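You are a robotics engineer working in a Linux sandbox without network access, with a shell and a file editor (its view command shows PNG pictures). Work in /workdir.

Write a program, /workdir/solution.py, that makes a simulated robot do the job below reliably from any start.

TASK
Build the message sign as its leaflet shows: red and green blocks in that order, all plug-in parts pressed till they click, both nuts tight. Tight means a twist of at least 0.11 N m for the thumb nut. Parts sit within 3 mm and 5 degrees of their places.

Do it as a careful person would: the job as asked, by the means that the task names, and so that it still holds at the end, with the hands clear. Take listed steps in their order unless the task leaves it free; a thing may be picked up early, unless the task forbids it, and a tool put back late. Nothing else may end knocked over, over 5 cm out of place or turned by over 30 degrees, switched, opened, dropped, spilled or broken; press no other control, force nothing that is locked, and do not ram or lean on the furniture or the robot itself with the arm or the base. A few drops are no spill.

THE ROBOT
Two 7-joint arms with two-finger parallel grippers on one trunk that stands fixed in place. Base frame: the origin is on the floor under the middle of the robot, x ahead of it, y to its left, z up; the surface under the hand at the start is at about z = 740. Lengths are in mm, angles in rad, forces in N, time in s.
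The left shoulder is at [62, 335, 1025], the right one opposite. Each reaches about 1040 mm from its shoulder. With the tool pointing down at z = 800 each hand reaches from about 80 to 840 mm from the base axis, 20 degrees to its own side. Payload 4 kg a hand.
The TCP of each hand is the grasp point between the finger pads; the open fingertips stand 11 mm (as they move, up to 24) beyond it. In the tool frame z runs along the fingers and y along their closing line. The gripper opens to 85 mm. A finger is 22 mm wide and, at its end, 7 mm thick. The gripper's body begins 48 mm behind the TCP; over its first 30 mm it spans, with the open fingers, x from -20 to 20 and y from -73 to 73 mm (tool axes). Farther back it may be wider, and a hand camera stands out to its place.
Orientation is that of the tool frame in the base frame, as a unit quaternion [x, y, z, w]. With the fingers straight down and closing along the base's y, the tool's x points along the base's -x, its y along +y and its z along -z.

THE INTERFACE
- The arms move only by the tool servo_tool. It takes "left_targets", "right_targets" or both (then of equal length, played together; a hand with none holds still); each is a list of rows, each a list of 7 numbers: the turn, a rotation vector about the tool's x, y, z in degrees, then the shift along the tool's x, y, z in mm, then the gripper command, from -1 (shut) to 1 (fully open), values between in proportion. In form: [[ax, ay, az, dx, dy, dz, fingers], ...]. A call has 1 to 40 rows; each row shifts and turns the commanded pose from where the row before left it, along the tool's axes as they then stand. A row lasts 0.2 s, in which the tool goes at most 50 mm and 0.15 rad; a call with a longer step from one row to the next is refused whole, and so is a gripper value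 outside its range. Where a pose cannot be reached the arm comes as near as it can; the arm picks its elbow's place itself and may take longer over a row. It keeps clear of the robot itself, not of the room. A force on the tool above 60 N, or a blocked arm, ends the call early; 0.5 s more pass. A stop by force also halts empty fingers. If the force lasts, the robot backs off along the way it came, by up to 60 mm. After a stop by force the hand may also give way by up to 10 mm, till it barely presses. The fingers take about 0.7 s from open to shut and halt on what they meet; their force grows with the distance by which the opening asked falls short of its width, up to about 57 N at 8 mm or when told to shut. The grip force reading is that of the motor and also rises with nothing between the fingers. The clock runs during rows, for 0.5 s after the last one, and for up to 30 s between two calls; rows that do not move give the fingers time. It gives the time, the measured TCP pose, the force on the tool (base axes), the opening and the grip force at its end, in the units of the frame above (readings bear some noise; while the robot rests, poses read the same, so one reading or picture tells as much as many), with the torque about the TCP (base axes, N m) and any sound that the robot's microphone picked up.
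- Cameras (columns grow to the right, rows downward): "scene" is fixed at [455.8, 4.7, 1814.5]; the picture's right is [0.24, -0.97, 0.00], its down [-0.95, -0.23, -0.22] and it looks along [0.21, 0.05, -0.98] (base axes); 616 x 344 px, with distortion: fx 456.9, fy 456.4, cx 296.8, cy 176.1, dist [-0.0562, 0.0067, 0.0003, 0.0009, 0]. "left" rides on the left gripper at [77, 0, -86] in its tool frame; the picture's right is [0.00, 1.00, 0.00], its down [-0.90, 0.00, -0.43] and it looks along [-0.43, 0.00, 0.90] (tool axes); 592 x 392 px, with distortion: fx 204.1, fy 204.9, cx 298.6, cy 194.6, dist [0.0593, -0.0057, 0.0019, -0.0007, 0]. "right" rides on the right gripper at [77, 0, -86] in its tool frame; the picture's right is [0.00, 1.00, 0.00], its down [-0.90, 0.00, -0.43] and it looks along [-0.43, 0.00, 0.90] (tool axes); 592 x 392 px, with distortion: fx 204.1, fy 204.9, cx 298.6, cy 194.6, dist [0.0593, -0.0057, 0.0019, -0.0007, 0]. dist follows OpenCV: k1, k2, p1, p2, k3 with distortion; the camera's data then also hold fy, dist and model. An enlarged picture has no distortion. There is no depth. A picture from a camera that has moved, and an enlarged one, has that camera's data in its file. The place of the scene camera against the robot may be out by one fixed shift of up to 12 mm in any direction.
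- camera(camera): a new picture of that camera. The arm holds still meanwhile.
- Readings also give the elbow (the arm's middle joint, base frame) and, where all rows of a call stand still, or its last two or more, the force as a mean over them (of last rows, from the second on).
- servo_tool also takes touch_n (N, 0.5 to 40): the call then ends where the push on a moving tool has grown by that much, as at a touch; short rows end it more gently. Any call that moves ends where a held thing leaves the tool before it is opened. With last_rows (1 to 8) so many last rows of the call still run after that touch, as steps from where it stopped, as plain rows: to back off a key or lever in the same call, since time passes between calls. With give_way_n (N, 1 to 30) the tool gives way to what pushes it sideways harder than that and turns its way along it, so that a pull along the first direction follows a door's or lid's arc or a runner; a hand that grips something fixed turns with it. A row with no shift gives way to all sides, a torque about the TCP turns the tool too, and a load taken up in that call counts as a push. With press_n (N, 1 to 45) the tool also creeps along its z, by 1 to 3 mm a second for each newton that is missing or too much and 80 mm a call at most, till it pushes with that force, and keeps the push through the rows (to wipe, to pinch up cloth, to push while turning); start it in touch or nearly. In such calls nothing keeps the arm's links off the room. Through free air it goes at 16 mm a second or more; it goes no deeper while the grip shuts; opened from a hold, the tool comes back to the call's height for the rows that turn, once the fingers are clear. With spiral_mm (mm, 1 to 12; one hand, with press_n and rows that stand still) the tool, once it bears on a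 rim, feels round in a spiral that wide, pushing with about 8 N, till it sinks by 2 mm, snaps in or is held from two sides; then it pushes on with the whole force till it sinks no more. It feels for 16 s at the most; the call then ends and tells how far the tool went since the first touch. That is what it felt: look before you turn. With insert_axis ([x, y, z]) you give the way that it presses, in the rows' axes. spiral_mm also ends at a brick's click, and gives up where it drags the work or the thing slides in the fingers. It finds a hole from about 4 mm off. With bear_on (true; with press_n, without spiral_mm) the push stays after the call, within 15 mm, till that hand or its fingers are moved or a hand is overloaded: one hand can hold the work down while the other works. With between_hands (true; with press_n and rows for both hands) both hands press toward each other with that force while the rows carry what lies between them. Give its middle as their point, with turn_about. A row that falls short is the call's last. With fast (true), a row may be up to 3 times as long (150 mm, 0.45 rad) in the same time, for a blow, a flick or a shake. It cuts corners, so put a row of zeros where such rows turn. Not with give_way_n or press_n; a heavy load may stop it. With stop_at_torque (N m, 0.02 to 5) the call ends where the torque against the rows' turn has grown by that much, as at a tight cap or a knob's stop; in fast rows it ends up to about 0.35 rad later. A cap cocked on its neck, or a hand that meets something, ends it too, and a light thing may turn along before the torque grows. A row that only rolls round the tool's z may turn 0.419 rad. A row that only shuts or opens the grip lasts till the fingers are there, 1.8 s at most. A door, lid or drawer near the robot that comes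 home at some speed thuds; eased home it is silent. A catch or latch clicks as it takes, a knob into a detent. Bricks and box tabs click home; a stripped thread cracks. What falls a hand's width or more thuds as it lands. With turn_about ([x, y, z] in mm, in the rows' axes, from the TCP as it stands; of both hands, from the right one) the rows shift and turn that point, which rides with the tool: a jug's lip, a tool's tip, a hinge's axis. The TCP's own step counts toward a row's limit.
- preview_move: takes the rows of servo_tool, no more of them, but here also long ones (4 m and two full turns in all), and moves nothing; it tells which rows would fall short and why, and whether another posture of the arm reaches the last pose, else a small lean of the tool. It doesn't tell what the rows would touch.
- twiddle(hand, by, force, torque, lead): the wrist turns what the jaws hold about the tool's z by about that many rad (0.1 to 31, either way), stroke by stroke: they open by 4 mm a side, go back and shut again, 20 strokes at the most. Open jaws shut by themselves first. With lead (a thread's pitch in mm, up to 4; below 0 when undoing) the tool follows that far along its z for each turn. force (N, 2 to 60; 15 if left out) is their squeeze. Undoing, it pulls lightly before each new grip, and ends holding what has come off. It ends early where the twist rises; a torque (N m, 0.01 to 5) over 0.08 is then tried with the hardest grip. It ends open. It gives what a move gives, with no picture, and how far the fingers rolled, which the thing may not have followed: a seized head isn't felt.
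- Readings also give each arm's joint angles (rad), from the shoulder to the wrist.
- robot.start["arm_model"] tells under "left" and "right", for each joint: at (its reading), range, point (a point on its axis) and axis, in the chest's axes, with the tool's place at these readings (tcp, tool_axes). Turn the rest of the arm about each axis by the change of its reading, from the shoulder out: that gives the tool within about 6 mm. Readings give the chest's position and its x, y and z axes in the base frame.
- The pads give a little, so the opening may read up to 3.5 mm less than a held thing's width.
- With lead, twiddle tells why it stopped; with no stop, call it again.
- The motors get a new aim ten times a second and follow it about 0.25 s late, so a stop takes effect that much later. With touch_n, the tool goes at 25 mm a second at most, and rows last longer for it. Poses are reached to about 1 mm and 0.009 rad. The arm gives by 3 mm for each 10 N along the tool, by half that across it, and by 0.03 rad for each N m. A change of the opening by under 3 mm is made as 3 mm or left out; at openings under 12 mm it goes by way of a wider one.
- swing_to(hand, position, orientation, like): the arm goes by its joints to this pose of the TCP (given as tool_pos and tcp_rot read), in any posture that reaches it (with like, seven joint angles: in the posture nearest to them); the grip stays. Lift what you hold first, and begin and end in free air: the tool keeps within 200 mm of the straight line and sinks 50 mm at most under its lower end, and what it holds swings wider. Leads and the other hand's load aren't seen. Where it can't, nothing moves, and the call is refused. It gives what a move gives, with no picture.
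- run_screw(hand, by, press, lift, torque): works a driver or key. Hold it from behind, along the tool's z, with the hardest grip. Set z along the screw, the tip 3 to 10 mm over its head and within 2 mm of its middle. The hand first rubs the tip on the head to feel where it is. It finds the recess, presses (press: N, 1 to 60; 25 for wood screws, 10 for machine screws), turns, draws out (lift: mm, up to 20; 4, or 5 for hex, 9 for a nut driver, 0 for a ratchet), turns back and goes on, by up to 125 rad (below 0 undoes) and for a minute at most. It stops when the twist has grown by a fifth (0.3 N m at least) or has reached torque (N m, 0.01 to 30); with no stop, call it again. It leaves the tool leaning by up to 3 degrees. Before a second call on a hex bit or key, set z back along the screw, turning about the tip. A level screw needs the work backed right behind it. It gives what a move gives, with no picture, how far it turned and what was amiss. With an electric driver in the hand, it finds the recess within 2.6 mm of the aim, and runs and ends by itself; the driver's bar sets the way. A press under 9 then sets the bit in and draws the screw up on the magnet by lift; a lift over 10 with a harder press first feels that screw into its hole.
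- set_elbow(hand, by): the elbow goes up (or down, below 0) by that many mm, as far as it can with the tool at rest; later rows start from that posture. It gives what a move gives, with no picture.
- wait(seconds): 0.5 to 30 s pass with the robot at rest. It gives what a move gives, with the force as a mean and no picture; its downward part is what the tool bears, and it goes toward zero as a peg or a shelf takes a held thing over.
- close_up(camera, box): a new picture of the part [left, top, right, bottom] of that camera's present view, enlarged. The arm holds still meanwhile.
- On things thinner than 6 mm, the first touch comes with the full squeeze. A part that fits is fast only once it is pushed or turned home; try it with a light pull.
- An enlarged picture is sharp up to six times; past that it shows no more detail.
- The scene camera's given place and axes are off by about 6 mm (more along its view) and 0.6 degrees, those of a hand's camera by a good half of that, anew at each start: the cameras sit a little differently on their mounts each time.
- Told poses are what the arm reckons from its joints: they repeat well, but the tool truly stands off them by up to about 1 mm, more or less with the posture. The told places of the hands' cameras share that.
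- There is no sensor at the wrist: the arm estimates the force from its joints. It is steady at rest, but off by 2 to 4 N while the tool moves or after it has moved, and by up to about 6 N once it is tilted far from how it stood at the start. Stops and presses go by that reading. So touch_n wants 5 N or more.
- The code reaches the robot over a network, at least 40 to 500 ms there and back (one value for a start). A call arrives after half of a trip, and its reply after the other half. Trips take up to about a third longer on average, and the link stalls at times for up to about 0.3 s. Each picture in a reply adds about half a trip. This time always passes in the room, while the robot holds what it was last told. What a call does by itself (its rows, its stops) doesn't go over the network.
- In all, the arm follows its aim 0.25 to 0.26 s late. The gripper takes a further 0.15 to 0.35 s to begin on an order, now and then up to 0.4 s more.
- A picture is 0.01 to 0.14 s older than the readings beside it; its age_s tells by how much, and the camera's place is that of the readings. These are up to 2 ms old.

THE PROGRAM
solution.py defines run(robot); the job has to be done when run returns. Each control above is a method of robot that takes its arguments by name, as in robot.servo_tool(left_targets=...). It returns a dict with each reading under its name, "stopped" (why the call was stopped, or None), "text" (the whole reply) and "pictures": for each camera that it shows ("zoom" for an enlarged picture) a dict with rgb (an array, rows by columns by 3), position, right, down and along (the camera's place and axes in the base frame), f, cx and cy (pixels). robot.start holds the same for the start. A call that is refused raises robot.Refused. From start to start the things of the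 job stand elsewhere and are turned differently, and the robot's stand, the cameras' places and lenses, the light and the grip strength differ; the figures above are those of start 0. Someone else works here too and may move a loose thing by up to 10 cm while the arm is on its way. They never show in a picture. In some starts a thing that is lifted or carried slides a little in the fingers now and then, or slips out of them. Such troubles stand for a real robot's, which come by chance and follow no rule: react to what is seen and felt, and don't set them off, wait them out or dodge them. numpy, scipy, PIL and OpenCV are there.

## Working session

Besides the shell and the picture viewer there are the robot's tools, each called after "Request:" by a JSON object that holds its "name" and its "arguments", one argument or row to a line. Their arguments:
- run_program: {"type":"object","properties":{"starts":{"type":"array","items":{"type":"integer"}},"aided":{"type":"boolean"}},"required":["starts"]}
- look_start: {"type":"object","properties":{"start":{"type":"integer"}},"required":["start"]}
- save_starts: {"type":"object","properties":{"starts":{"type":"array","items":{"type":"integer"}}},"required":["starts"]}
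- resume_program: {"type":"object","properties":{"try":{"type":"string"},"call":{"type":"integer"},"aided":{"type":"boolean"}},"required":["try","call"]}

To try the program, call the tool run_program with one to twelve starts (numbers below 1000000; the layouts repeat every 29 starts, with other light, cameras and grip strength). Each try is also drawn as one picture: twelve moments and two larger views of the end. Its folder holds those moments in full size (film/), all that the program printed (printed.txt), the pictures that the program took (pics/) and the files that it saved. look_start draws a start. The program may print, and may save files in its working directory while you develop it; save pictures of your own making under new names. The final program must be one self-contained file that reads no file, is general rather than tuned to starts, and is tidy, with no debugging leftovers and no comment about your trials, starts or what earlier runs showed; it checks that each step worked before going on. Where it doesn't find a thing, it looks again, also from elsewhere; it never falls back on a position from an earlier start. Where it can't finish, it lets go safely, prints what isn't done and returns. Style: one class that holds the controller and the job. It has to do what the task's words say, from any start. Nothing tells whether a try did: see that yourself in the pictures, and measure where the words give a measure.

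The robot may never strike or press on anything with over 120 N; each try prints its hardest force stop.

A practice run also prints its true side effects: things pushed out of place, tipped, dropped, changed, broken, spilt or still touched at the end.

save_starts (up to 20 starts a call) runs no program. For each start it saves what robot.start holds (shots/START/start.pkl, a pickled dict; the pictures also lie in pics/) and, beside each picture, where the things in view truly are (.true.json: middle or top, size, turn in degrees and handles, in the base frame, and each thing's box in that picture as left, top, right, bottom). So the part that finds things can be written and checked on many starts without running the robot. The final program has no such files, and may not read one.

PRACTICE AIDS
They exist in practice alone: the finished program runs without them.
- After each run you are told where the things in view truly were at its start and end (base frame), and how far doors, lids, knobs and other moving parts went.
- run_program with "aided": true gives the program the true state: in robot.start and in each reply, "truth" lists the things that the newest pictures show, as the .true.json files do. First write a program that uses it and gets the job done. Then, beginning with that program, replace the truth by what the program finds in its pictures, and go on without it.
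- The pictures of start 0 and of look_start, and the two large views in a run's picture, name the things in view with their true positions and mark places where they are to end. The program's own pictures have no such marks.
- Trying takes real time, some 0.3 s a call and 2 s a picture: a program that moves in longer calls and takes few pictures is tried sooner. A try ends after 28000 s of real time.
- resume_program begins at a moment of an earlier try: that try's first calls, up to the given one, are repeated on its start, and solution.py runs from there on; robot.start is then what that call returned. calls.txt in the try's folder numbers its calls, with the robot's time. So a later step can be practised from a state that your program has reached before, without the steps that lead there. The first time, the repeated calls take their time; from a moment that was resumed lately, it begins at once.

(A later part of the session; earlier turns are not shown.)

```bash
cd /workdir && cat p2_vision.py
```

```text
def level_grid(low, high, z, cell):
    x, y = np.meshgrid(np.arange(low[0], high[0], cell), np.arange(low[1], high[1], cell), indexing="ij")
    return np.dstack([x, y, np.full_like(x, z)])


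def around(point, half):
    return np.asarray(point, float) + [[half * i, half * j, 0] for i in (-1, 1) for j in (-1, 1)]


def outline(x, y, z, length, width, wall=0.0, hollow=False, steps=(1.0, 3.0)):
    """Edge samples of a rectangle: point, normal away from the material, height of the wall below."""
    rows = []
    for axis, (across, along) in enumerate(((length, width), (width, length))):
        spread = np.linspace(-along / 2 + 0.8, along / 2 - 0.8, int(along / steps[axis]))
        for side in (-1, 1):
            edge = np.zeros((len(spread), 6))
            edge[:, axis], edge[:, 1 - axis] = side * across / 2, spread
            edge[:, 3 + axis] = -side if hollow else side
            rows.append(edge + (x, y, z, 0, 0, wall))
    return np.vstack(rows)


def circle(x, y, z, radius, wall=0.0, hollow=False, count=24):
    bearing = (np.arange(count) + 0.5) * 2 * np.pi / count
    spokes = np.stack([np.cos(bearing), np.sin(bearing)], 1)
    return np.column_stack([spokes * radius + (x, y), np.full(count, z), -spokes if hollow else spokes,
                            np.full(count, wall)])


def edges_in(mix, *groups):
    """Edge samples together with the mix of red, green and blue in which their material is the brighter side."""
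    rows = np.vstack(groups)
    return np.column_stack([rows, np.tile(mix, (len(rows), 1))])


def drum(radius, length):
    """Edge samples of a drum that lies along x."""
    edges = outline(0, 0, radius, length, 2 * radius, steps=(0.7, 0.7))
    rise = np.sqrt(radius ** 2 - edges[:, 1] ** 2)
    return edges + np.outer(rise, (0, 0, 1, 0, 0, 2))


def stud_holes(z):
    return [circle(x, 0, z, 2.95, hollow=True, count=32) for x in (-STUD, STUD)]


BLOCKS = ("red", "green")
PLUG_IN = (*BLOCKS, "buzzer", "card")
STUD, STUD_TOP = 158.0, 48.0
SLOTS = 38.6 * (2.5 - np.arange(6))
END_SLOT = 131.8
RAIL = 105.0
DOTS = [circle(4.673 * (i - 3.5), 4.673 * (j - 3.5), 14, 1.93, count=8) for i in range(8) for j in range(8)]

# A part's frame has its origin in the middle of its underside, and the jaws close along its y.
# width: between the jaws; tips: height of the fingertips on it; lies, seat: height of its underside on the table and
# in the sign; period: the turn after which it looks the same from above (0: any); clear, entered: the heights over
# its seat above which it touches nothing, and below which it has found its opening.
BLOCK = dict(size=(38, 38, 14), width=38, tips=3.5, lies=0, seat=15, period=90, clear=11, entered=2.8, floor=0)
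PARTS = {
    "plate": dict(size=(344, 58, 8), width=58, tips=2, lies=0, seat=0, period=180,
                  edges=edges_in((0, -0.55, 1), outline(0, 0, 8, 344, 58))),
    "board": dict(size=(332, 44, 8), width=44, tips=-2.5, lies=14, seat=12, period=360, clear=42, entered=3.5, rough=(36, 3),
                  edges=edges_in((1, 0, 0), outline(0, 0, 8, 286, 36), circle(END_SLOT, 0, 6.9, 3.2, hollow=True),
                                 *[outline(x, y, 6.9, 12.4 if x == -END_SLOT else 20.4, 2.9, hollow=True)
                                   for x in (*SLOTS, -END_SLOT) for y in (-12.9, 12.9)])),
    "surround": dict(size=(344, 58, 24), width=58, tips=6, lies=0, seat=8, period=180, clear=36, entered=3.5,
                     edges=edges_in((1, 0, -1), outline(0, 0, 24, 344, 58, 24), *stud_holes(24),
                                    outline(0, 0, 24, 292, 50, 24, True, (99, 3)))),
    "window": dict(size=(344, 58, 3), width=58, tips=-3, lies=14, seat=32, period=180, clear=22, entered=6.5,
                   edges=edges_in((0.7, -1.6, 0.25), outline(0, 0, 3, 344, 58), *stud_holes(3))),
    "bezel": dict(size=(344, 58, 5), width=58, tips=-2, lies=14, seat=35, period=180, clear=19, entered=5.5,
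                  edges=edges_in((0.25, -1, 0.25), outline(0, 0, 5, 344, 58, 5),
                                 outline(0, 0, 5, 220, 39.2, 5, True, (99, 3)))),
    "rest": dict(size=(220, 72, 14), lies=0, period=180,
                 edges=edges_in((1, 0, 0), outline(0, 0, 3, 200, 72, steps=(99, 3)),
                                *[outline(x, 0, 14, 10, 72, 11, steps=(1, 1)) for x in (-RAIL, RAIL)])),
    "holder": dict(size=(30, 30, 10), width=30, tips=2.5, lies=0, period=90,
                   edges=edges_in((1, 0, 0), outline(0, 0, 10, 30, 30, steps=(1, 1)), circle(0, 0, 10, 4, hollow=True))),
    "red": dict(BLOCK, edges=edges_in((1, -1, 0), *DOTS)),
    "green": dict(BLOCK, edges=edges_in((-1, 1, 0), *DOTS)),
    "card": dict(size=(20, 38, 14), width=21.6, tips=7.7, lies=0, seat=15, period=180, clear=11, entered=6.5, rough=(38, 3.5),
                 edges=np.vstack([edges_in((-0.5, -0.5, 1), outline(0, 0, 6.6, 20, 38, 1.6, steps=(1, 1))),
                                  edges_in((1, 0, 0), outline(0, 0, 14, 15.4, 21.6, steps=(1, 1)))])),
    "buzzer": dict(size=(18, 18, 15), width=18, tips=6.5, lies=0, seat=15, period=0, clear=11, entered=3.6, shows=0.65,
                   edges=edges_in((0, -1, 0), circle(0, 0, 14.5, 8.95, 9.5, count=48),
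                                  circle(0, 0, 15, 1.5, hollow=True, count=32))),
    "toppled": dict(size=(20, 18, 18), width=18, tips=4, lies=0, period=360,
                    edges=edges_in((0.6, -1, 0), drum(9, 9.5), outline(-7.5, 0, 9, 5.5, 6, steps=(0.7, 0.4)))),
    "nut": dict(size=(22, 22, 15), width=21.5, tips=4, lies=0, seat=40, period=0, clear=14, entered=6,
                edges=edges_in((1, 0, -1), circle(0, 0, 14.3, 10.6, 14, count=64))),
}
TOPPLED = frame((-10.25, 0, 9), turn((0, 90, 0)))  # the buzzer's own frame when it lies on its side

CELL = 2.0
GRID = level_grid((300, -720), (1060, 620), TABLE + 12, CELL)
MAT = np.float32([105, 145, 108])
GROUNDS = ("mat", "paper", "dark")
SMALL = {"red": (19, 29), "green": (19, 29), "card": (19, 24), "buzzer": (9, 14), "nut": (11, 16), "holder": (15, 23)}


def sample(view, image, points):
    """Values of an image of this view at points in the room, and whether they are in the picture."""
    pixels = project(view, points).astype(np.float32)
    inside = np.all((pixels > 1.5) & (pixels < np.array(image.shape[1::-1]) - 2.5), -1)
    values = cv2.remap(image, pixels[..., 0], pixels[..., 1], cv2.INTER_CUBIC, borderMode=cv2.BORDER_REPLICATE)
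    return values, inside


def hidden(view, points):
    """Which points lie behind one of the boxes that stand in this view."""
    covered = np.zeros(np.shape(points)[:-1], bool)
    for pose, half in view.get("boxes", ()):
        back = np.linalg.inv(pose)
        eye = apply(back, view["pose"][:3, 3])
        ray = apply(back, points) - eye + 1e-9
        first, second = (-np.asarray(half) - eye) / ray, (np.asarray(half) - eye) / ray
        enter, leave = np.minimum(first, second).max(-1), np.maximum(first, second).min(-1)
        covered |= (enter < np.minimum(leave, 1)) & (leave > 0)
    return covered


def silhouette(view, edges, pose):
    """The part's edge samples as this view sees them: a wall that faces the camera ends at its foot."""
    normals = edges[:, 3:5] @ pose[:3, :2].T
    facing = np.sum(normals * (view["pose"][:3, 3] - apply(pose, edges[:, :3])), 1) > 0
    return edges[:, :3] - np.outer(facing * edges[:, 5], UP), normals


def slopes(view, mix, floor, grid, blur):
    """Directions of the steps in a mix of colours on a level grid of points, each of about unit length."""
    values, inside = sample(view, np.float32(np.maximum(view["rgb"] @ mix, floor)), grid)
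    values = cv2.GaussianBlur(values, (0, 0), blur)
    slope = np.dstack(np.gradient(values)) * blur * 2.5
    seen = cv2.erode((inside & ~hidden(view, grid)).astype(np.uint8), np.ones((5, 5), np.uint8))
    return slope / (np.linalg.norm(slope, axis=2, keepdims=True) + 8) * seen[..., None], seen


def search(part, views, guess, reach, yaws, cell, allowed=None, tilts=((0, 0),)):
    """The pose near a guess at which the part's edges best match the views, and how well (up to 1). The part is
    tried with each tilt about the middle of its top."""
    top = guess[2, 3] + part["size"][2]
    radius = int(np.hypot(*part["size"][:2]) / 2 / cell * 1.15 + 12 / cell)
    margin = np.asarray(reach) + radius * cell
    grid = level_grid(guess[:2, 3] - margin, guess[:2, 3] + margin, top, cell)
    mix = part["edges"][0, 6:]
    edges = part["edges"][np.all(part["edges"][:, 6:] == mix, 1)]
    fields = [slopes(view, mix, part.get("floor", -np.inf), grid, 1.3) for view in views]
    count = sum(seen for _, seen in fields).astype(np.float32)
    field = (sum(slope for slope, _ in fields) / np.maximum(count, 1)[..., None]).astype(np.float32)
    field = np.dstack([field, np.minimum(count, 1)])
    places = grid[radius:-radius, radius:-radius]
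    best = (-1.0, guess)
    for yaw, tilt in product(yaws, tilts):
        pose = level(*guess[:2, 3], top, yaw) @ frame((0, 0, 0), turn((*tilt, 0))) @ frame((0, 0, -part["size"][2]))
        local, normals = silhouette(views[0], edges, pose)
        points = apply(pose, local if len(views) == 1 else edges[:, :3])
        if len(views) == 1:
            rays = points - views[0]["pose"][:3, 3]
            points = points + rays * (top - points[:, 2:]) / rays[:, 2:]
            normals = np.cross(rays, np.cross(pose[:3, 2], normals))[:, :2] * np.sign(-rays @ pose[:3, 2:3])
            normals /= np.linalg.norm(normals, axis=1, keepdims=True)
        cells = np.clip(np.round((points[:, :2] - guess[:2, 3]) / cell).astype(int) + radius, 0, 2 * radius)
        kernel = np.zeros((2 * radius + 1, 2 * radius + 1, 3), np.float32)
        np.add.at(kernel, tuple(cells.T), np.column_stack([-normals[:, :2], np.ones(len(cells))]) / len(cells))
        along, across, seen = (cv2.matchTemplate(field[..., k], kernel[..., k], cv2.TM_CCORR) for k in range(3))
        score = (along + across) / np.maximum(seen, 0.8 * seen.max() + 1e-6)
        if allowed is not None:
            score = np.where(allowed(places), score, -1)
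        peak = np.unravel_index(np.argmax(score), score.shape)
        if score[peak] > best[0]:
            best = (float(score[peak]), shifted(pose, (*(places[peak][:2] - guess[:2, 3]), 0)))
    return best[1], best[0]


def edge_hits(view, part, pose, span):
    """Looks across each visible edge sample for the step of colour nearest to it."""
    local, normals = silhouette(view, part["edges"], pose)
    points = apply(pose, local)
    pixel = np.linalg.norm(points - view["pose"][:3, 3], axis=1).mean() / view["f"]
    pace = pixel / 3
    offsets = np.arange(-int((span + 3 * pixel) / pace), int((span + 3 * pixel) / pace) + 1) * pace
    colours, inside = sample(view, np.float32(view["rgb"]), points[:, None] + offsets[:, None] * normals[:, None])
    values = np.maximum(np.einsum("ijk,ik->ij", colours, part["edges"][:, 6:]), part.get("floor", -np.inf))
    visible = inside[:, np.abs(offsets) <= span].all(1) & ~hidden(view, points)
    drop = -gaussian_filter1d(values, 2.5, axis=1, order=1) * 8
    crest = (drop >= np.roll(drop, 1, 1)) & (drop > np.roll(drop, -1, 1)) & (np.abs(offsets) <= span + pixel / 2)
    merit = np.where(crest, drop, 0) * np.exp(-0.5 * (offsets / (span + pixel)) ** 2)
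    peak = np.clip(np.argmax(merit, 1), 1, len(offsets) - 2)
    before, at, after = (drop[np.arange(len(peak)), peak + k] for k in (-1, 0, 1))
    found = visible & (merit.max(1) > 4)
    offset = offsets[peak] + pace * np.clip((before - after) / np.minimum(2 * (before - 2 * at + after), -1e-6), -1, 1)
    hits = points + offset[:, None] * normals
    planes = np.cross(hits - view["pose"][:3, 3], np.cross(pose[:3, 2], normals))
    planes /= np.linalg.norm(planes, axis=1, keepdims=True)
    rows = np.column_stack([local, hits, planes, np.sum(planes * normals, 1), at / (at + 15), np.full(len(at), pixel)])
    return rows[found], int(visible.sum())


def fit(part, views, guess, doubt, spans=(2.0, 1.0, 0.5)):
    """Fits the part's pose to the edges in the views. Doubt is that of the guess, in the part's axes (mm,
    degrees). Returns the pose, the share of visible edges that agree, and the doubt that is left."""
    pose, spread, agree = guess, 0.0, 0.0
    prior = np.diag(1 / np.r_[doubt, 0.1] ** 2)
    normal = prior
    for span in spans:
        found = [edge_hits(view, part, pose, span) for view in views]
        rows, visible = np.vstack([rows for rows, _ in found]), sum(count for _, count in found)
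        if len(rows) < 12:
            return guess, 0.0, np.asarray(doubt, float)
        local, hits, planes, (lean, strength, pixel) = rows[:, :3], rows[:, 3:6], rows[:, 6:9], rows[:, 9:].T
        for scale in np.geomspace(span, max(span / 4, 0.12), 6):
            miss = np.sum(planes * (apply(pose, local) - hits), 1) + spread * lean
            own = planes @ pose[:3, :3]
            slope = np.column_stack([own, np.radians(np.cross(local, own)), lean])
            weight = strength / (1 + (miss / scale) ** 2) ** 2 / pixel ** 2
            change = np.linalg.inv(guess) @ pose
            normal = slope.T @ (weight[:, None] * slope) + prior
            step = -np.linalg.solve(normal, slope.T @ (weight * miss)
                                    + prior @ np.r_[change[:3, 3], turn_of(change[:3, :3]), spread])
            pose, spread = pose @ frame(step[:3], turn(step[3:6])), spread + step[6]
        agree = np.sum(np.abs(miss) < 0.15 + 0.6 * pixel) / visible
    return pose, float(agree), np.sqrt(np.diag(np.linalg.inv(normal)))[:6]


def is_long(kind):
    return PARTS[kind]["size"][0] > 100


def corners(kind, margin=0.0):
    length, width, height = PARTS[kind]["size"]
    return np.array([(i * (length / 2 + margin), j * (width / 2 + margin), z)
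                     for i in (-1, 1) for j in (-1, 1) for z in (0, height)])


def body(kind, pose):
    """The box that a part fills."""
    half = np.array(PARTS[kind]["size"]) / 2
    return pose @ frame((0, 0, half[2])), half


def grasp_at(x, z, width, lean):
    """The tool with its fingertips at a place and its camera on the +x side, toward which the fingers lean."""
    axes = turn((0, -lean, 0)) @ turn((0, 0, 180)) @ DOWN
    return frame(np.array([x, 0, z]) - axes[:, 2] * tip_depth(width), axes)


def grasp_of(kind):
    """The tool in a part's frame. A long part is held near enough to one end for the camera to see it."""
    return grasp_at(70.0 * is_long(kind), PARTS[kind]["tips"], PARTS[kind]["width"], 0)


def rough_grasps(kind, pose):
    """Ways to take a part from wherever it lies: its turn, the tool on it and the width to hold."""
    part = PARTS[kind]
    width, tips = part.get("rough", (part["width"], part["tips"]))
    if is_long(kind):
        return [(yaw, grasp_at(x, max(tips, table), width, 0), width) for yaw in (0, 180) for x in (0, 35, 70, -35, -70)
                for table in [TABLE - 1 - apply(pose @ spin(yaw), (x, 0, 0))[2] + (width / 2 + 12) * abs(pose[2, 1])]
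                if table < part["size"][2] - 2]
    return [(yaw, grasp_at(x, max(tips, 1.5 + 11 * np.sin(np.radians(lean))), across, lean), across)
            for yaw in range(0, 360, {0: 30, 360: 180}.get(part["period"], 90))
            for x, lean in (*product([0], (0, 15, 25, 35, 45, 55)), (-6, 0), (6, 0))
            for across in [part["size"][0] if yaw % 180 else width]]


def lies_level(kind, pose, height):
    """Whether a part's underside is at this height over the table."""
    return np.abs(apply(pose, corners(kind))[::2, 2] - TABLE - height).max() < 2.5


def agreement(part, views, pose, chosen):
    """The share of some of a part's edges that the views show where a pose has them."""
    doubt = (0.3, 0.2, 0.1, 0.01, 0.01, 0.01)
    return fit(dict(part, edges=part["edges"][chosen]), views, pose, doubt, spans=(1.0,))[1]


def locate(kind, view, guess, reach, swing, part=None):
    """A part that lies level within reach (mm) and swing (degrees) of a guess: its pose and how well it shows.
    The sides of a long part match wherever it lies along them, so its ends have to show too."""
    part = part or PARTS[kind]
    cell, pace = (1.0, 0.5) if is_long(kind) else (0.5, 3.0)
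    yaws = yaw_of(guess) + pace * np.arange(-(swing // pace), swing // pace + 1) if part["period"] else [yaw_of(guess)]
    rough, score = search(part, [view], guess, (reach, reach), yaws, cell)
    pose, agree, _ = fit(part, [view], rough, (2, 2, 0.4, 0.1, 0.1, 2 if part["period"] else 0.01),
                         spans=(2 * cell, cell * 1.2, 0.5))
    if is_long(kind):
        agree = min(agree, 1.6 * agreement(part, [view], pose, np.abs(part["edges"][:, 3]) > 0.7))
    print('  locate',kind,round(score,2),round(agree,2),pose[:3,3].round(1),round(yaw_of(pose),2)) #DBG
    return level(*pose[:2, 3], guess[2, 3], yaw_of(pose)), min(score, agree)


def locate_askew(kind, views, guess, reach, allowed=None):
    """A part that may lie tilted or on other things, within reach of a guess: its pose and how well it shows.
    Each match in one view is tried at several depths against all views. A tie goes to the usual way of lying."""
    part, found = PARTS[kind], []
    if is_long(kind):
        cell, yaws = 1.5, yaw_of(guess) + np.arange(-40, 41)
        layers = [(12, [(0, 0), (-20, 0), (20, 0), (0, -6), (0, 6)]), (30, [(0, 0)])]
    else:
        cell, yaws = 0.8, range(0, part["period"] or 1, 5)
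        layers = [(5, [leaning(heading, by) for heading in range(0, 360, 30) for by in (20, 38)]), (18, [(0, 0)])]
    spans = (3 * cell, 2 * cell, 0.6)

    def match(view, height, tilts):
        return search(part, [view], level(*guess[:2, 3], TABLE + height), (reach, reach), yaws, cell, allowed, tilts)[0]

    for view in views:
        pose, agree, _ = fit(part, views, match(view, part["lies"], [(0, 0)]), (3, 3, 0.4, 0.1, 0.1, 3), spans)
        found.append((pose, agree + 0.05))
        for rough in (match(view, *layer) for layer in layers):
            ray = rough[:3, 3] - view["pose"][:3, 3]
            found += [fit(part, views, shifted(rough, ray * depth / ray[2]), (3, 3, 3, 6, 6, 3), spans)[:2]
                      for depth in range(-12, 13, 4)]
        print('   rough',np.round([f[1] for f in found[-15:]],2)) #DBG
    return max(found, key=lambda fitted: fitted[1])


def stud_offset(view, foot):
    """How far a stud, bright against the bezel, stands from the place expected for its foot; zero if unclear."""
    middle = foot + 3.2 * UP
    grid = level_grid(middle[:2] - 9, middle[:2] + 9.1, middle[2], 0.2)
    light = np.uint8(np.clip(sample(view, np.float32(view["rgb"].mean(2)), grid)[0], 0, 255))
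    bright = morph(morph(light > 1.25 * cv2.medianBlur(light, 61) + 4, cv2.MORPH_OPEN, 3), cv2.MORPH_CLOSE, 7)
    labels = cv2.connectedComponents(np.uint8(bright))[1]
    blob = bright & (labels == labels[len(labels) // 2, len(labels) // 2])
    print('  stud',blob.sum()*.04,(grid[blob].mean(0) - middle).round(2) if blob.any() else None) #DBG
    if not 22 < blob.sum() * 0.2 ** 2 < 45:
        return np.zeros(3)
    return grid[blob].mean(0) - middle
```

```bash
cd /workdir && cat p2b_survey.py p4_plan.py
```

```text
def from_above(view, grid):
    """The view's colours on a level grid, balanced so that the mat looks as usual, and which cells it sees."""
    colours, inside = sample(view, np.float32(view["rgb"]), grid)
    colours, seen = np.maximum(colours, 0), inside & ~hidden(view, grid)
    green = seen & (colours[..., 1] > 1.12 * colours[..., ::2].max(-1))
    return colours * (MAT / np.median(colours[green], 0) if green.sum() > 200 else 1), seen


def ramp(value, low, high):
    return np.clip((value - low) / (high - low), 0, 1)


def morph(mask, operation, size):
    return cv2.morphologyEx(np.uint8(mask), operation, np.ones((int(size),) * 2, np.uint8)) > 0


def shades(colours):
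    """How much each cell looks like the mat, like paper and like each kind of small part, from 0 to 1."""
    fine = np.log(colours[..., 1] + 20)
    grain = cv2.medianBlur(np.float32(np.abs(fine - cv2.medianBlur(np.float32(fine), 3))), 5)
    red, green, blue = np.moveaxis(np.log(cv2.GaussianBlur(colours, (0, 0), 0.6) + 8), -1, 0)
    grey = ramp(abs(green - red), 0.24, 0.14) * ramp(abs(green - blue), 0.3, 0.15)
    paper, dark = ramp(green, 4.8, 5.0) * grey, ramp(green, 4.5, 4.2)
    return {
        "mat": ramp(abs(green - red - 0.31), 0.2, 0.12) * ramp(abs(green - blue - 0.27), 0.2, 0.12)
        * ramp(grain, 0.035, 0.015) * (1 - dark),
        "paper": paper,
        "dark": dark,
        "holder": paper,
        "red": ramp(red - green, 0.0, 0.3) * ramp(green - blue, 0.6, 0.35),
        "green": ramp(grain, 0.015, 0.04) * ramp(green - np.maximum(red, blue), 0.02, 0.12),
        "card": 3.5 * ramp(blue - green, -0.02, 0.12) * ramp(blue - red, 0.2, 0.35),
        "buzzer": ramp(green, 4.85, 4.5) * grey,
        "nut": ramp(green - blue, 0.35, 0.6) * ramp(red - green, -0.25, -0.05) * ramp(red - green, 0.7, 0.5),
    }


def ring_mean(values, inner, outer):
    reach = int(outer / CELL)
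    radius = CELL * np.hypot(*np.mgrid[-reach:reach + 1, -reach:reach + 1])
    kernel = np.float32((radius >= inner) & (radius <= outer))
    return cv2.filter2D(np.float32(values), -1, kernel / kernel.sum(), borderType=cv2.BORDER_CONSTANT)


def footprint(kind, pose, margin=0.0):
    """The cells of the table's grid that a part covers."""
    local = apply(np.linalg.inv(pose), GRID)
    return np.all(np.abs(local[..., :2]) < np.array(PARTS[kind]["size"][:2]) / 2 + margin, -1)


def at_cells(values, points):
    cells = np.clip((points[..., :2] - GRID[0, 0, :2]) / CELL + 0.5, 0, np.array(values.shape) - 1).astype(int)
    return values[cells[..., 0], cells[..., 1]]


def table_maps(views):
    """For each place of the table, how much it looks like the mat, like paper and like each kind of small part."""
    sights = [from_above(view, GRID) for view in views]
    aside = np.array([np.where(seen, np.linalg.norm(GRID[..., :2] - view["pose"][:2, 3], axis=2), np.inf)
                      for view, (_, seen) in zip(views, sights)])
    maps = dict.fromkeys((*GROUNDS, *SMALL), 0)
    for number, (colours, seen) in enumerate(sights):
        shade = shades(colours)
        for kind in GROUNDS:
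            maps[kind] = maps[kind] + shade[kind] * seen * (aside.argmin(0) == number)
        for kind, (filled, clear) in SMALL.items():
            like = np.minimum(ring_mean(shade[kind] * seen, 0, filled), 1) - ring_mean(shade[kind], clear, clear + 6)
            like *= ramp(ring_mean(shade["mat"] * seen, clear + 2, clear + 12), 0.1, 0.75)
            maps[kind] = np.maximum(maps[kind], like * seen * (aside[number] < aside.min(0) + 130))
    return maps


def peaks(likeness):
    """The places of the table's grid that stand out, best first."""
    likeness = likeness.copy()
    while likeness.max() > 0.25:
        place = GRID[np.unravel_index(np.argmax(likeness), likeness.shape)]
        yield place[:2]
        likeness[np.linalg.norm(GRID - place, axis=2) < 30] = 0


def find_long(kind, views, taken):
    """The pose of a long part in the survey, outside the cells that are taken, or None."""
    part = PARTS[kind]
    middle = level(*GRID.mean((0, 1))[:2], TABLE + part["lies"])
    for yaws in (np.arange(66, 114, 1.5), np.arange(0, 180, 1.5)):
        pose, score = search(part, views, middle, (300, 520), yaws, 2.5, lambda places: ~at_cells(taken, places))
        if score > 0.3:
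            return pose
    return None


def read_strip(view, scale):
    """The colours of the blocks in the leaflet's picture of the sign from above, from left to right, or None.
    That is a long bar of clear colours, black all round. The scale is in pixels to a millimetre."""
    colours = cv2.GaussianBlur(np.float32(view["rgb"]), (0, 0), 0.9 * scale)
    bright = colours.min(2) > np.percentile(colours.min(2), 70)
    red, green, blue = np.moveaxis(np.log(colours / np.median(colours[bright], 0) + 0.03), -1, 0)
    is_red = (red - green > 0.25) & (green - blue < 0.25)
    is_green = (green - red > 0.25) & (green - blue > 0.1)
    lit = morph(morph(is_red | is_green, cv2.MORPH_CLOSE, 4 * scale), cv2.MORPH_OPEN, 6 * scale)
    count, labels = cv2.connectedComponents(np.uint8(lit))
    for label in range(1, count):
        bar = labels == label
        places = np.argwhere(bar)[:, ::-1]
        _, sides, axes = np.linalg.svd(places - places.mean(0), full_matrices=False)
        along = places @ axes[0] * np.sign(axes[0, 0])
        rim = morph(bar, cv2.MORPH_DILATE, 6 * scale) & ~bar
        if 95 < np.ptp(along) / scale < 190 and 5 < sides[0] / sides[1] < 7.5 and np.percentile(green[rim], 85) < -0.68:
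            bins = np.digitize(along, np.linspace(along.min(), along.max(), len(SLOTS) + 1)[1:-1])
            shares = np.bincount(bins, is_red[bar] * 1.0 - is_green[bar]) / np.maximum(np.bincount(bins), 1)
            if np.abs(shares).min() > 0.65:
                return ["red" if share > 0 else "green" for share in shares]
    return None


def by_label(view, pose):
    """A block's pose with its y toward a labelled side, where the pins are, or None if the view leaves doubt."""
    eye = apply(np.linalg.inv(pose), view["pose"][:3, 3])
    side = 90 * np.floor(np.degrees(np.arctan2(eye[1], eye[0])) / 90)
    spots = [[(19, y, z) for y in row for z in (8, 9, 10)] for row in ((-6, -2, 2, 6), (-16, -14, 14, 16))]
    shade = []
    for yaw in (side, side + 90):
        middle, ends = sample(view, np.float32(view["rgb"].mean(2)), apply(pose @ spin(yaw), spots))[0].mean(1)
        shade.append(middle / ends)
    print('  label',np.round(shade,2)) #DBG
    if min(shade) > 0.8 or np.ptp(shade) < 0.15:
        return None
    return pose @ spin(side + 90 * np.argmin(shade) - 90)


def unknown_things(maps, known):
    """Points on whatever is neither mat nor a known part. With no mat in front of it, it is beyond the table's
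    edge. What is bulky and has no mat behind it stands at the back: the leaflet slopes up, a dark panel is upright."""
    mat, paper, dark = (maps[ground] > 0.5 for ground in GROUNDS)
    mat = morph(mat, cv2.MORPH_OPEN, 3)
    other = morph(~mat & ~known, cv2.MORPH_OPEN, 3)
    beyond, behind = np.cumsum(mat, 0) == 0, np.cumsum(mat[::-1], 0)[::-1] == 0
    bulky = morph(morph(other & ~beyond, cv2.MORPH_CLOSE, 5), cv2.MORPH_OPEN, 15)
    labels = cv2.connectedComponents(np.uint8(bulky))[1]
    standing = np.isin(labels, labels[bulky & behind])
    upright = standing & morph(dark, cv2.MORPH_DILATE, 15) & ~morph(paper, cv2.MORPH_DILATE, 31)
    height = np.where(beyond, -5, np.maximum(1.7 * CELL * np.cumsum(standing, 0), np.where(upright, 150, 10)))
    return np.dstack([GRID[..., :2], TABLE + height])[::3, ::3][other[::3, ::3]]


def tops(kind):
    """Points on the upper faces of a part."""
    length, width, height = PARTS[kind]["size"]
    faces = [(0, 0, length, width, height)]
    if kind == "plate":
        faces += [(x, 0, 5, 5, z) for x in (-STUD, STUD) for z in (STUD_TOP / 2, STUD_TOP)]
    if kind == "rest":
        faces = [(0, 0, length, width, 3)] + [(x, 0, 10, width, height) for x in (-RAIL, RAIL)]
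    if kind == "surround":
        faces = [(0, y, length, 4, z) for y in (-27, 27) for z in (height / 2, height)]
        faces += [(x, 0, 26, width, height) for x in (-159, 159)]
    return np.array([(along + x, across + y, z) for along, across, length, width, z in faces
                     for x in np.linspace(-length / 2, length / 2, int(length / 5) + 2)
                     for y in np.linspace(-width / 2, width / 2, int(width / 5) + 2)])


def clearance(points, pose, boxes):
    """The least distance from the points to boxes that are given in the frame of a pose, up to 30 mm."""
    local = apply(np.linalg.inv(pose), points[np.abs(points[:, :2] - pose[:2, 3]).max(1) < 230])
    least = 30.0
    for middle, half in boxes:
        beyond = np.abs(local - middle) - half
        gaps = np.linalg.norm(np.maximum(beyond, 0), axis=1) + np.minimum(beyond.max(1), 0)
        least = gaps.min(initial=least)
    return least


    def cloud(self, *without):
        """Points on top of all that stands on the table."""
        placed = [(thing.kind, thing.pose) for thing in self.things if thing not in without]
        placed += [(kind, self.seat(kind, x)) for kind, x in self.built]
        return np.vstack([self.unknown] + [apply(pose, TOPS[kind]) for kind, pose in placed])

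    def seat(self, kind, x, turned=0.0):
        return self.sign @ level(x, 0, PARTS[kind]["seat"], turned)

    def merit(self, hand, pose, opening, cloud):
        """How well a pose suits a hand: above zero if it is in reach and clear of things."""
        boxes, outward = hand_boxes(opening), np.radians(self.outward(hand, pose[:3, 3]))
        lowest = pose[2, 3] + min(pose[2, :3] @ middle - np.abs(pose[2, :3]) @ half for middle, half in boxes)
        bent_back = pose[:2, 2] @ (np.cos(outward), np.sin(outward)) < -0.6
        if lowest < TABLE + 0.5 or bent_back or not self.reaches(hand, pose, 9):
            return -1.0
        room = clearance(cloud, pose, boxes) - 1
        ease = min(self.slack(hand, pose), 50) / 25 + 1 - abs(self.winding(hand, pose)) / 155
        return min(room, 7) + ease if room > 0 else -1.0

    def best_grasp(self, hand, pose, ways, cloud):
        """The best of some ways (the part's turn, the tool on it, the width to hold) to take a part, or None."""
        plans = []
        for (yaw, tool, width), (spare, cost) in product(ways, ((14, 0), (8, 0.5))):
            goal = pose @ spin(yaw) @ tool
            merit = self.merit(hand, goal, width + spare, cloud) - cost - max(lean_of(tool), lean_of(goal)) / 15
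            plans.append(Grasp(merit, hand, yaw, tool, width, width + spare))
        return max((plan for plan in plans if plan.merit > -1), key=lambda plan: plan.merit, default=None)

    def plan_direct(self, kind, pose, x, cloud):
        """The best grasp with which one hand can both take a part and fit it, and the part's turn in the sign."""
        part, tool, plans = PARTS[kind], grasp_of(kind), []
        for hand in HANDS:
            for turned in (0, 180) if kind != "nut" else range(0, 360, 30):
                fitting = self.seat(kind, x, turned) @ tool
                yaws = (0, 180) if part["period"] else range(0, 360, 15)
                if is_long(kind):
                    yaws = [turned + 180 * (kind != "board" and abs(wrap(yaw_of(pose) - yaw_of(self.sign))) > 90)]
                ease = self.merit(hand, fitting, part["width"] + 8, cloud if is_long(kind) else self.unknown)
                if ease > 0 and self.reaches(hand, fitting, 20) and (kind != "nut" or self.winding(hand, fitting) < 0):
                    grasp = self.best_grasp(hand, pose, [(yaw, tool, part["width"]) for yaw in yaws], cloud)
                    plans += [(grasp.merit + ease, grasp, turned)] if grasp else []
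        return max(plans, key=lambda plan: plan[0], default=None)

    def free_places(self, thing, grasp, cloud):
        """Places on the bare mat where a hand can set a small part down, the roomiest first."""
        spots = level_grid((420, -480), (720, 480), TABLE, 12).reshape(-1, 3)
        room = cKDTree(cloud[:, :2]).query(spots[:, :2])[0] - BLOCK["width"] / 2
        yaws = [yaw_of(thing.pose) + grasp.yaw] if thing.kind == "holder" else (0, 90, -90)
        order = np.argsort(np.linalg.norm(spots[:, :2] - (560, 0), axis=1) / 25 - np.minimum(room, 40))
        for spot, yaw in product(spots[order][room[order] > 10], yaws):
            if self.merit(grasp.hand, level(*spot, yaw) @ grasp.tool, grasp.opening, cloud) > 5:
                yield level(*spot, yaw)

    def plan_shift(self, thing, suits):
        """A grasp on a small part, leaning if need be, and a free place for it that suits."""
        cloud, ways = self.cloud(thing), rough_grasps(thing.kind, thing.pose)
        grasps = filter(None, (self.best_grasp(hand, thing.pose, ways, cloud) for hand in HANDS))
        for grasp in sorted(grasps, key=lambda grasp: -grasp.merit):
            for place in self.free_places(thing, grasp, cloud):
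                if suits(place @ spin(-grasp.yaw), cloud):
                    return grasp, place
        return None

    def plan_return(self, thing):
        """A grasp with which a long part can be laid back where it was taken from, and that place. Where the hand
        cannot lean sideways as far as the part does, the part is taken and set down aslant between the jaws."""
        kind, cloud = thing.kind, self.cloud(thing)
        for share in (0, 0.5, 0.75, 1):
            slant = turn((share * np.degrees(np.arcsin(thing.pose[2, 1])), 0, 0))
            _, across, heights = slant @ corners(kind).T
            aslant = frame((0, -across.mean(), -heights.min()), slant)
            back, home = np.linalg.inv(aslant), self.homes[kind] @ aslant
            ways = [(yaw, spin(-yaw) @ back @ spin(yaw) @ tool, width + np.ptp(across) - PARTS[kind]["size"][1])
                    for yaw, tool, width in rough_grasps(kind, thing.pose @ back)]
            grasps = [self.best_grasp(hand, thing.pose, [way], cloud)
                      for hand, way in product(HANDS, ways) if self.best_grasp(hand, home, [way], cloud)]
            if any(grasps):
                grasp = max(filter(None, grasps), key=lambda grasp: grasp.merit)
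                return grasp, home @ spin(grasp.yaw)
        return None

    def plan_plate(self, cloud):
        """The nearest place for the plate where every seat is in easy reach and that leaves room to pull far parts
        nearer: the grasp (None if it can stay), the place, and the space that it needs."""
        plate, tool, pulls = self.plate, grasp_of("plate"), []
        loose = [thing for thing in self.things if thing.kind in SMALL]
        for thing in self.things:
            rest = PARTS[thing.kind]["lies"] and self.nearest("rest", thing.pose, self.things)
            if rest and not self.reaches(*self.outer_grasp(thing)):
                pull = self.plan_pull(thing, rest, self.cloud(thing, rest, plate, *loose))
                pulls += pull[-1] if pull else []
        seats = ((STUD, HANDS), (19, HANDS), (-19, HANDS), (-STUD, HANDS), (70, ["left"]), (-70, ["right"]))
        sign = np.vstack([TOPS[kind] + PARTS[kind]["seat"] * UP for kind in ("plate", "bezel")])

        def suits(pose, room, slack, space):
            return (all(max(self.slack(hand, pose @ frame((x, 0, 35), DOWN)) for hand in hands) > slack for x, hands in seats)
                    and clearance(cloud, pose, SWEEP["plate"]) > room
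                    and all(clearance(apply(pose, sign), *step) > room / 2 for step in space))

        if suits(plate.pose, 10, 30, pulls):
            return None, plate.pose, []
        shifts = sorted(product(range(0, -200, -10), range(-120, 121, 15)), key=np.linalg.norm)
        for demands, shift, yaw in product(((24, 40, pulls), (12, 30, pulls), (12, 50, []), (12, 30, [])), shifts, (90, 84, 96)):
            place = level(*(plate.pose[:2, 3] + shift), TABLE, yaw)
            if suits(place, *demands):
                for hand, end in (("left", 0), ("right", 180), ("left", 180), ("right", 0)):
                    grasp = self.best_grasp(hand, plate.pose, [(end, tool, 58)], cloud)
                    if grasp and self.merit(hand, place @ spin(end) @ tool, grasp.opening, cloud) > 0:
                        return grasp, place, [(place, SWEEP["plate"]), (place @ spin(end) @ tool, hand_boxes(72))]
        return None

    def outer_grasp(self, thing):
        """The hand on a long part's side of the sign, and the tool's pose on the part's outer half."""
        left = thing.pose[1, 3] > self.plate.pose[1, 3]
        return HANDS[not left], thing.pose @ spin(180 * (left != (thing.pose[1, 0] > 0))) @ grasp_of(thing.kind)

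    def rail_grasps(self, rest):
        """Ways to hold a rest by the near end of a rail, which stands out from under the part on it."""
        near = rest.pose @ spin(-90 if np.sin(np.radians(yaw_of(rest.pose))) > 0 else 90)
        for lean in (15, 22, 30):
            tilt = np.radians(lean)
            for y in (-RAIL, RAIL):
                tool = level(0, y, 0) @ grasp_at(-28.5 - 11 * np.cos(tilt), 1.5 + 11 * np.sin(tilt), 10, lean)
                for hand in HANDS:
                    if self.reaches(hand, near @ tool):
                        yield hand, np.linalg.inv(rest.pose) @ near @ tool

    def plan_pull(self, thing, rest, cloud):
        """The shortest pull on a rest, first aside and then nearer, that lets a hand take its part: the hand, its
        grasp, the corners of the way and the space that it needs."""
        taker, take = self.outer_grasp(thing)
        shifts = sorted(product(range(0, -160, -6), range(-90, 91, 15), [0]), key=np.linalg.norm)
        for room, shift in product((6, 3), np.array(shifts)):
            path = [rest.pose, shifted(rest.pose, shift * (0, 1, 0)), shifted(rest.pose, shift)]
            way = [first + share * (second - first) for first, second in zip(path, path[1:])
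                   for share in (0.25, 0.5, 0.75, 1) if distance(first, second)]
            space = [(shifted(take, shift), hand_boxes(68))] + [(pose, SWEEP["rest"]) for pose in way[::-1]]
            if self.reaches(taker, shifted(take, shift), 20) and all(clearance(cloud, *step) > room for step in space):
                for hand, tool in self.rail_grasps(rest):
                    holds = [(pose @ tool, hand_boxes(24)) for pose in (rest.pose, *way)]
                    if all(clearance(cloud, *step) > 4 and self.reaches(hand, step[0]) for step in holds):
                        return hand, tool, path, space + holds
        return None
```

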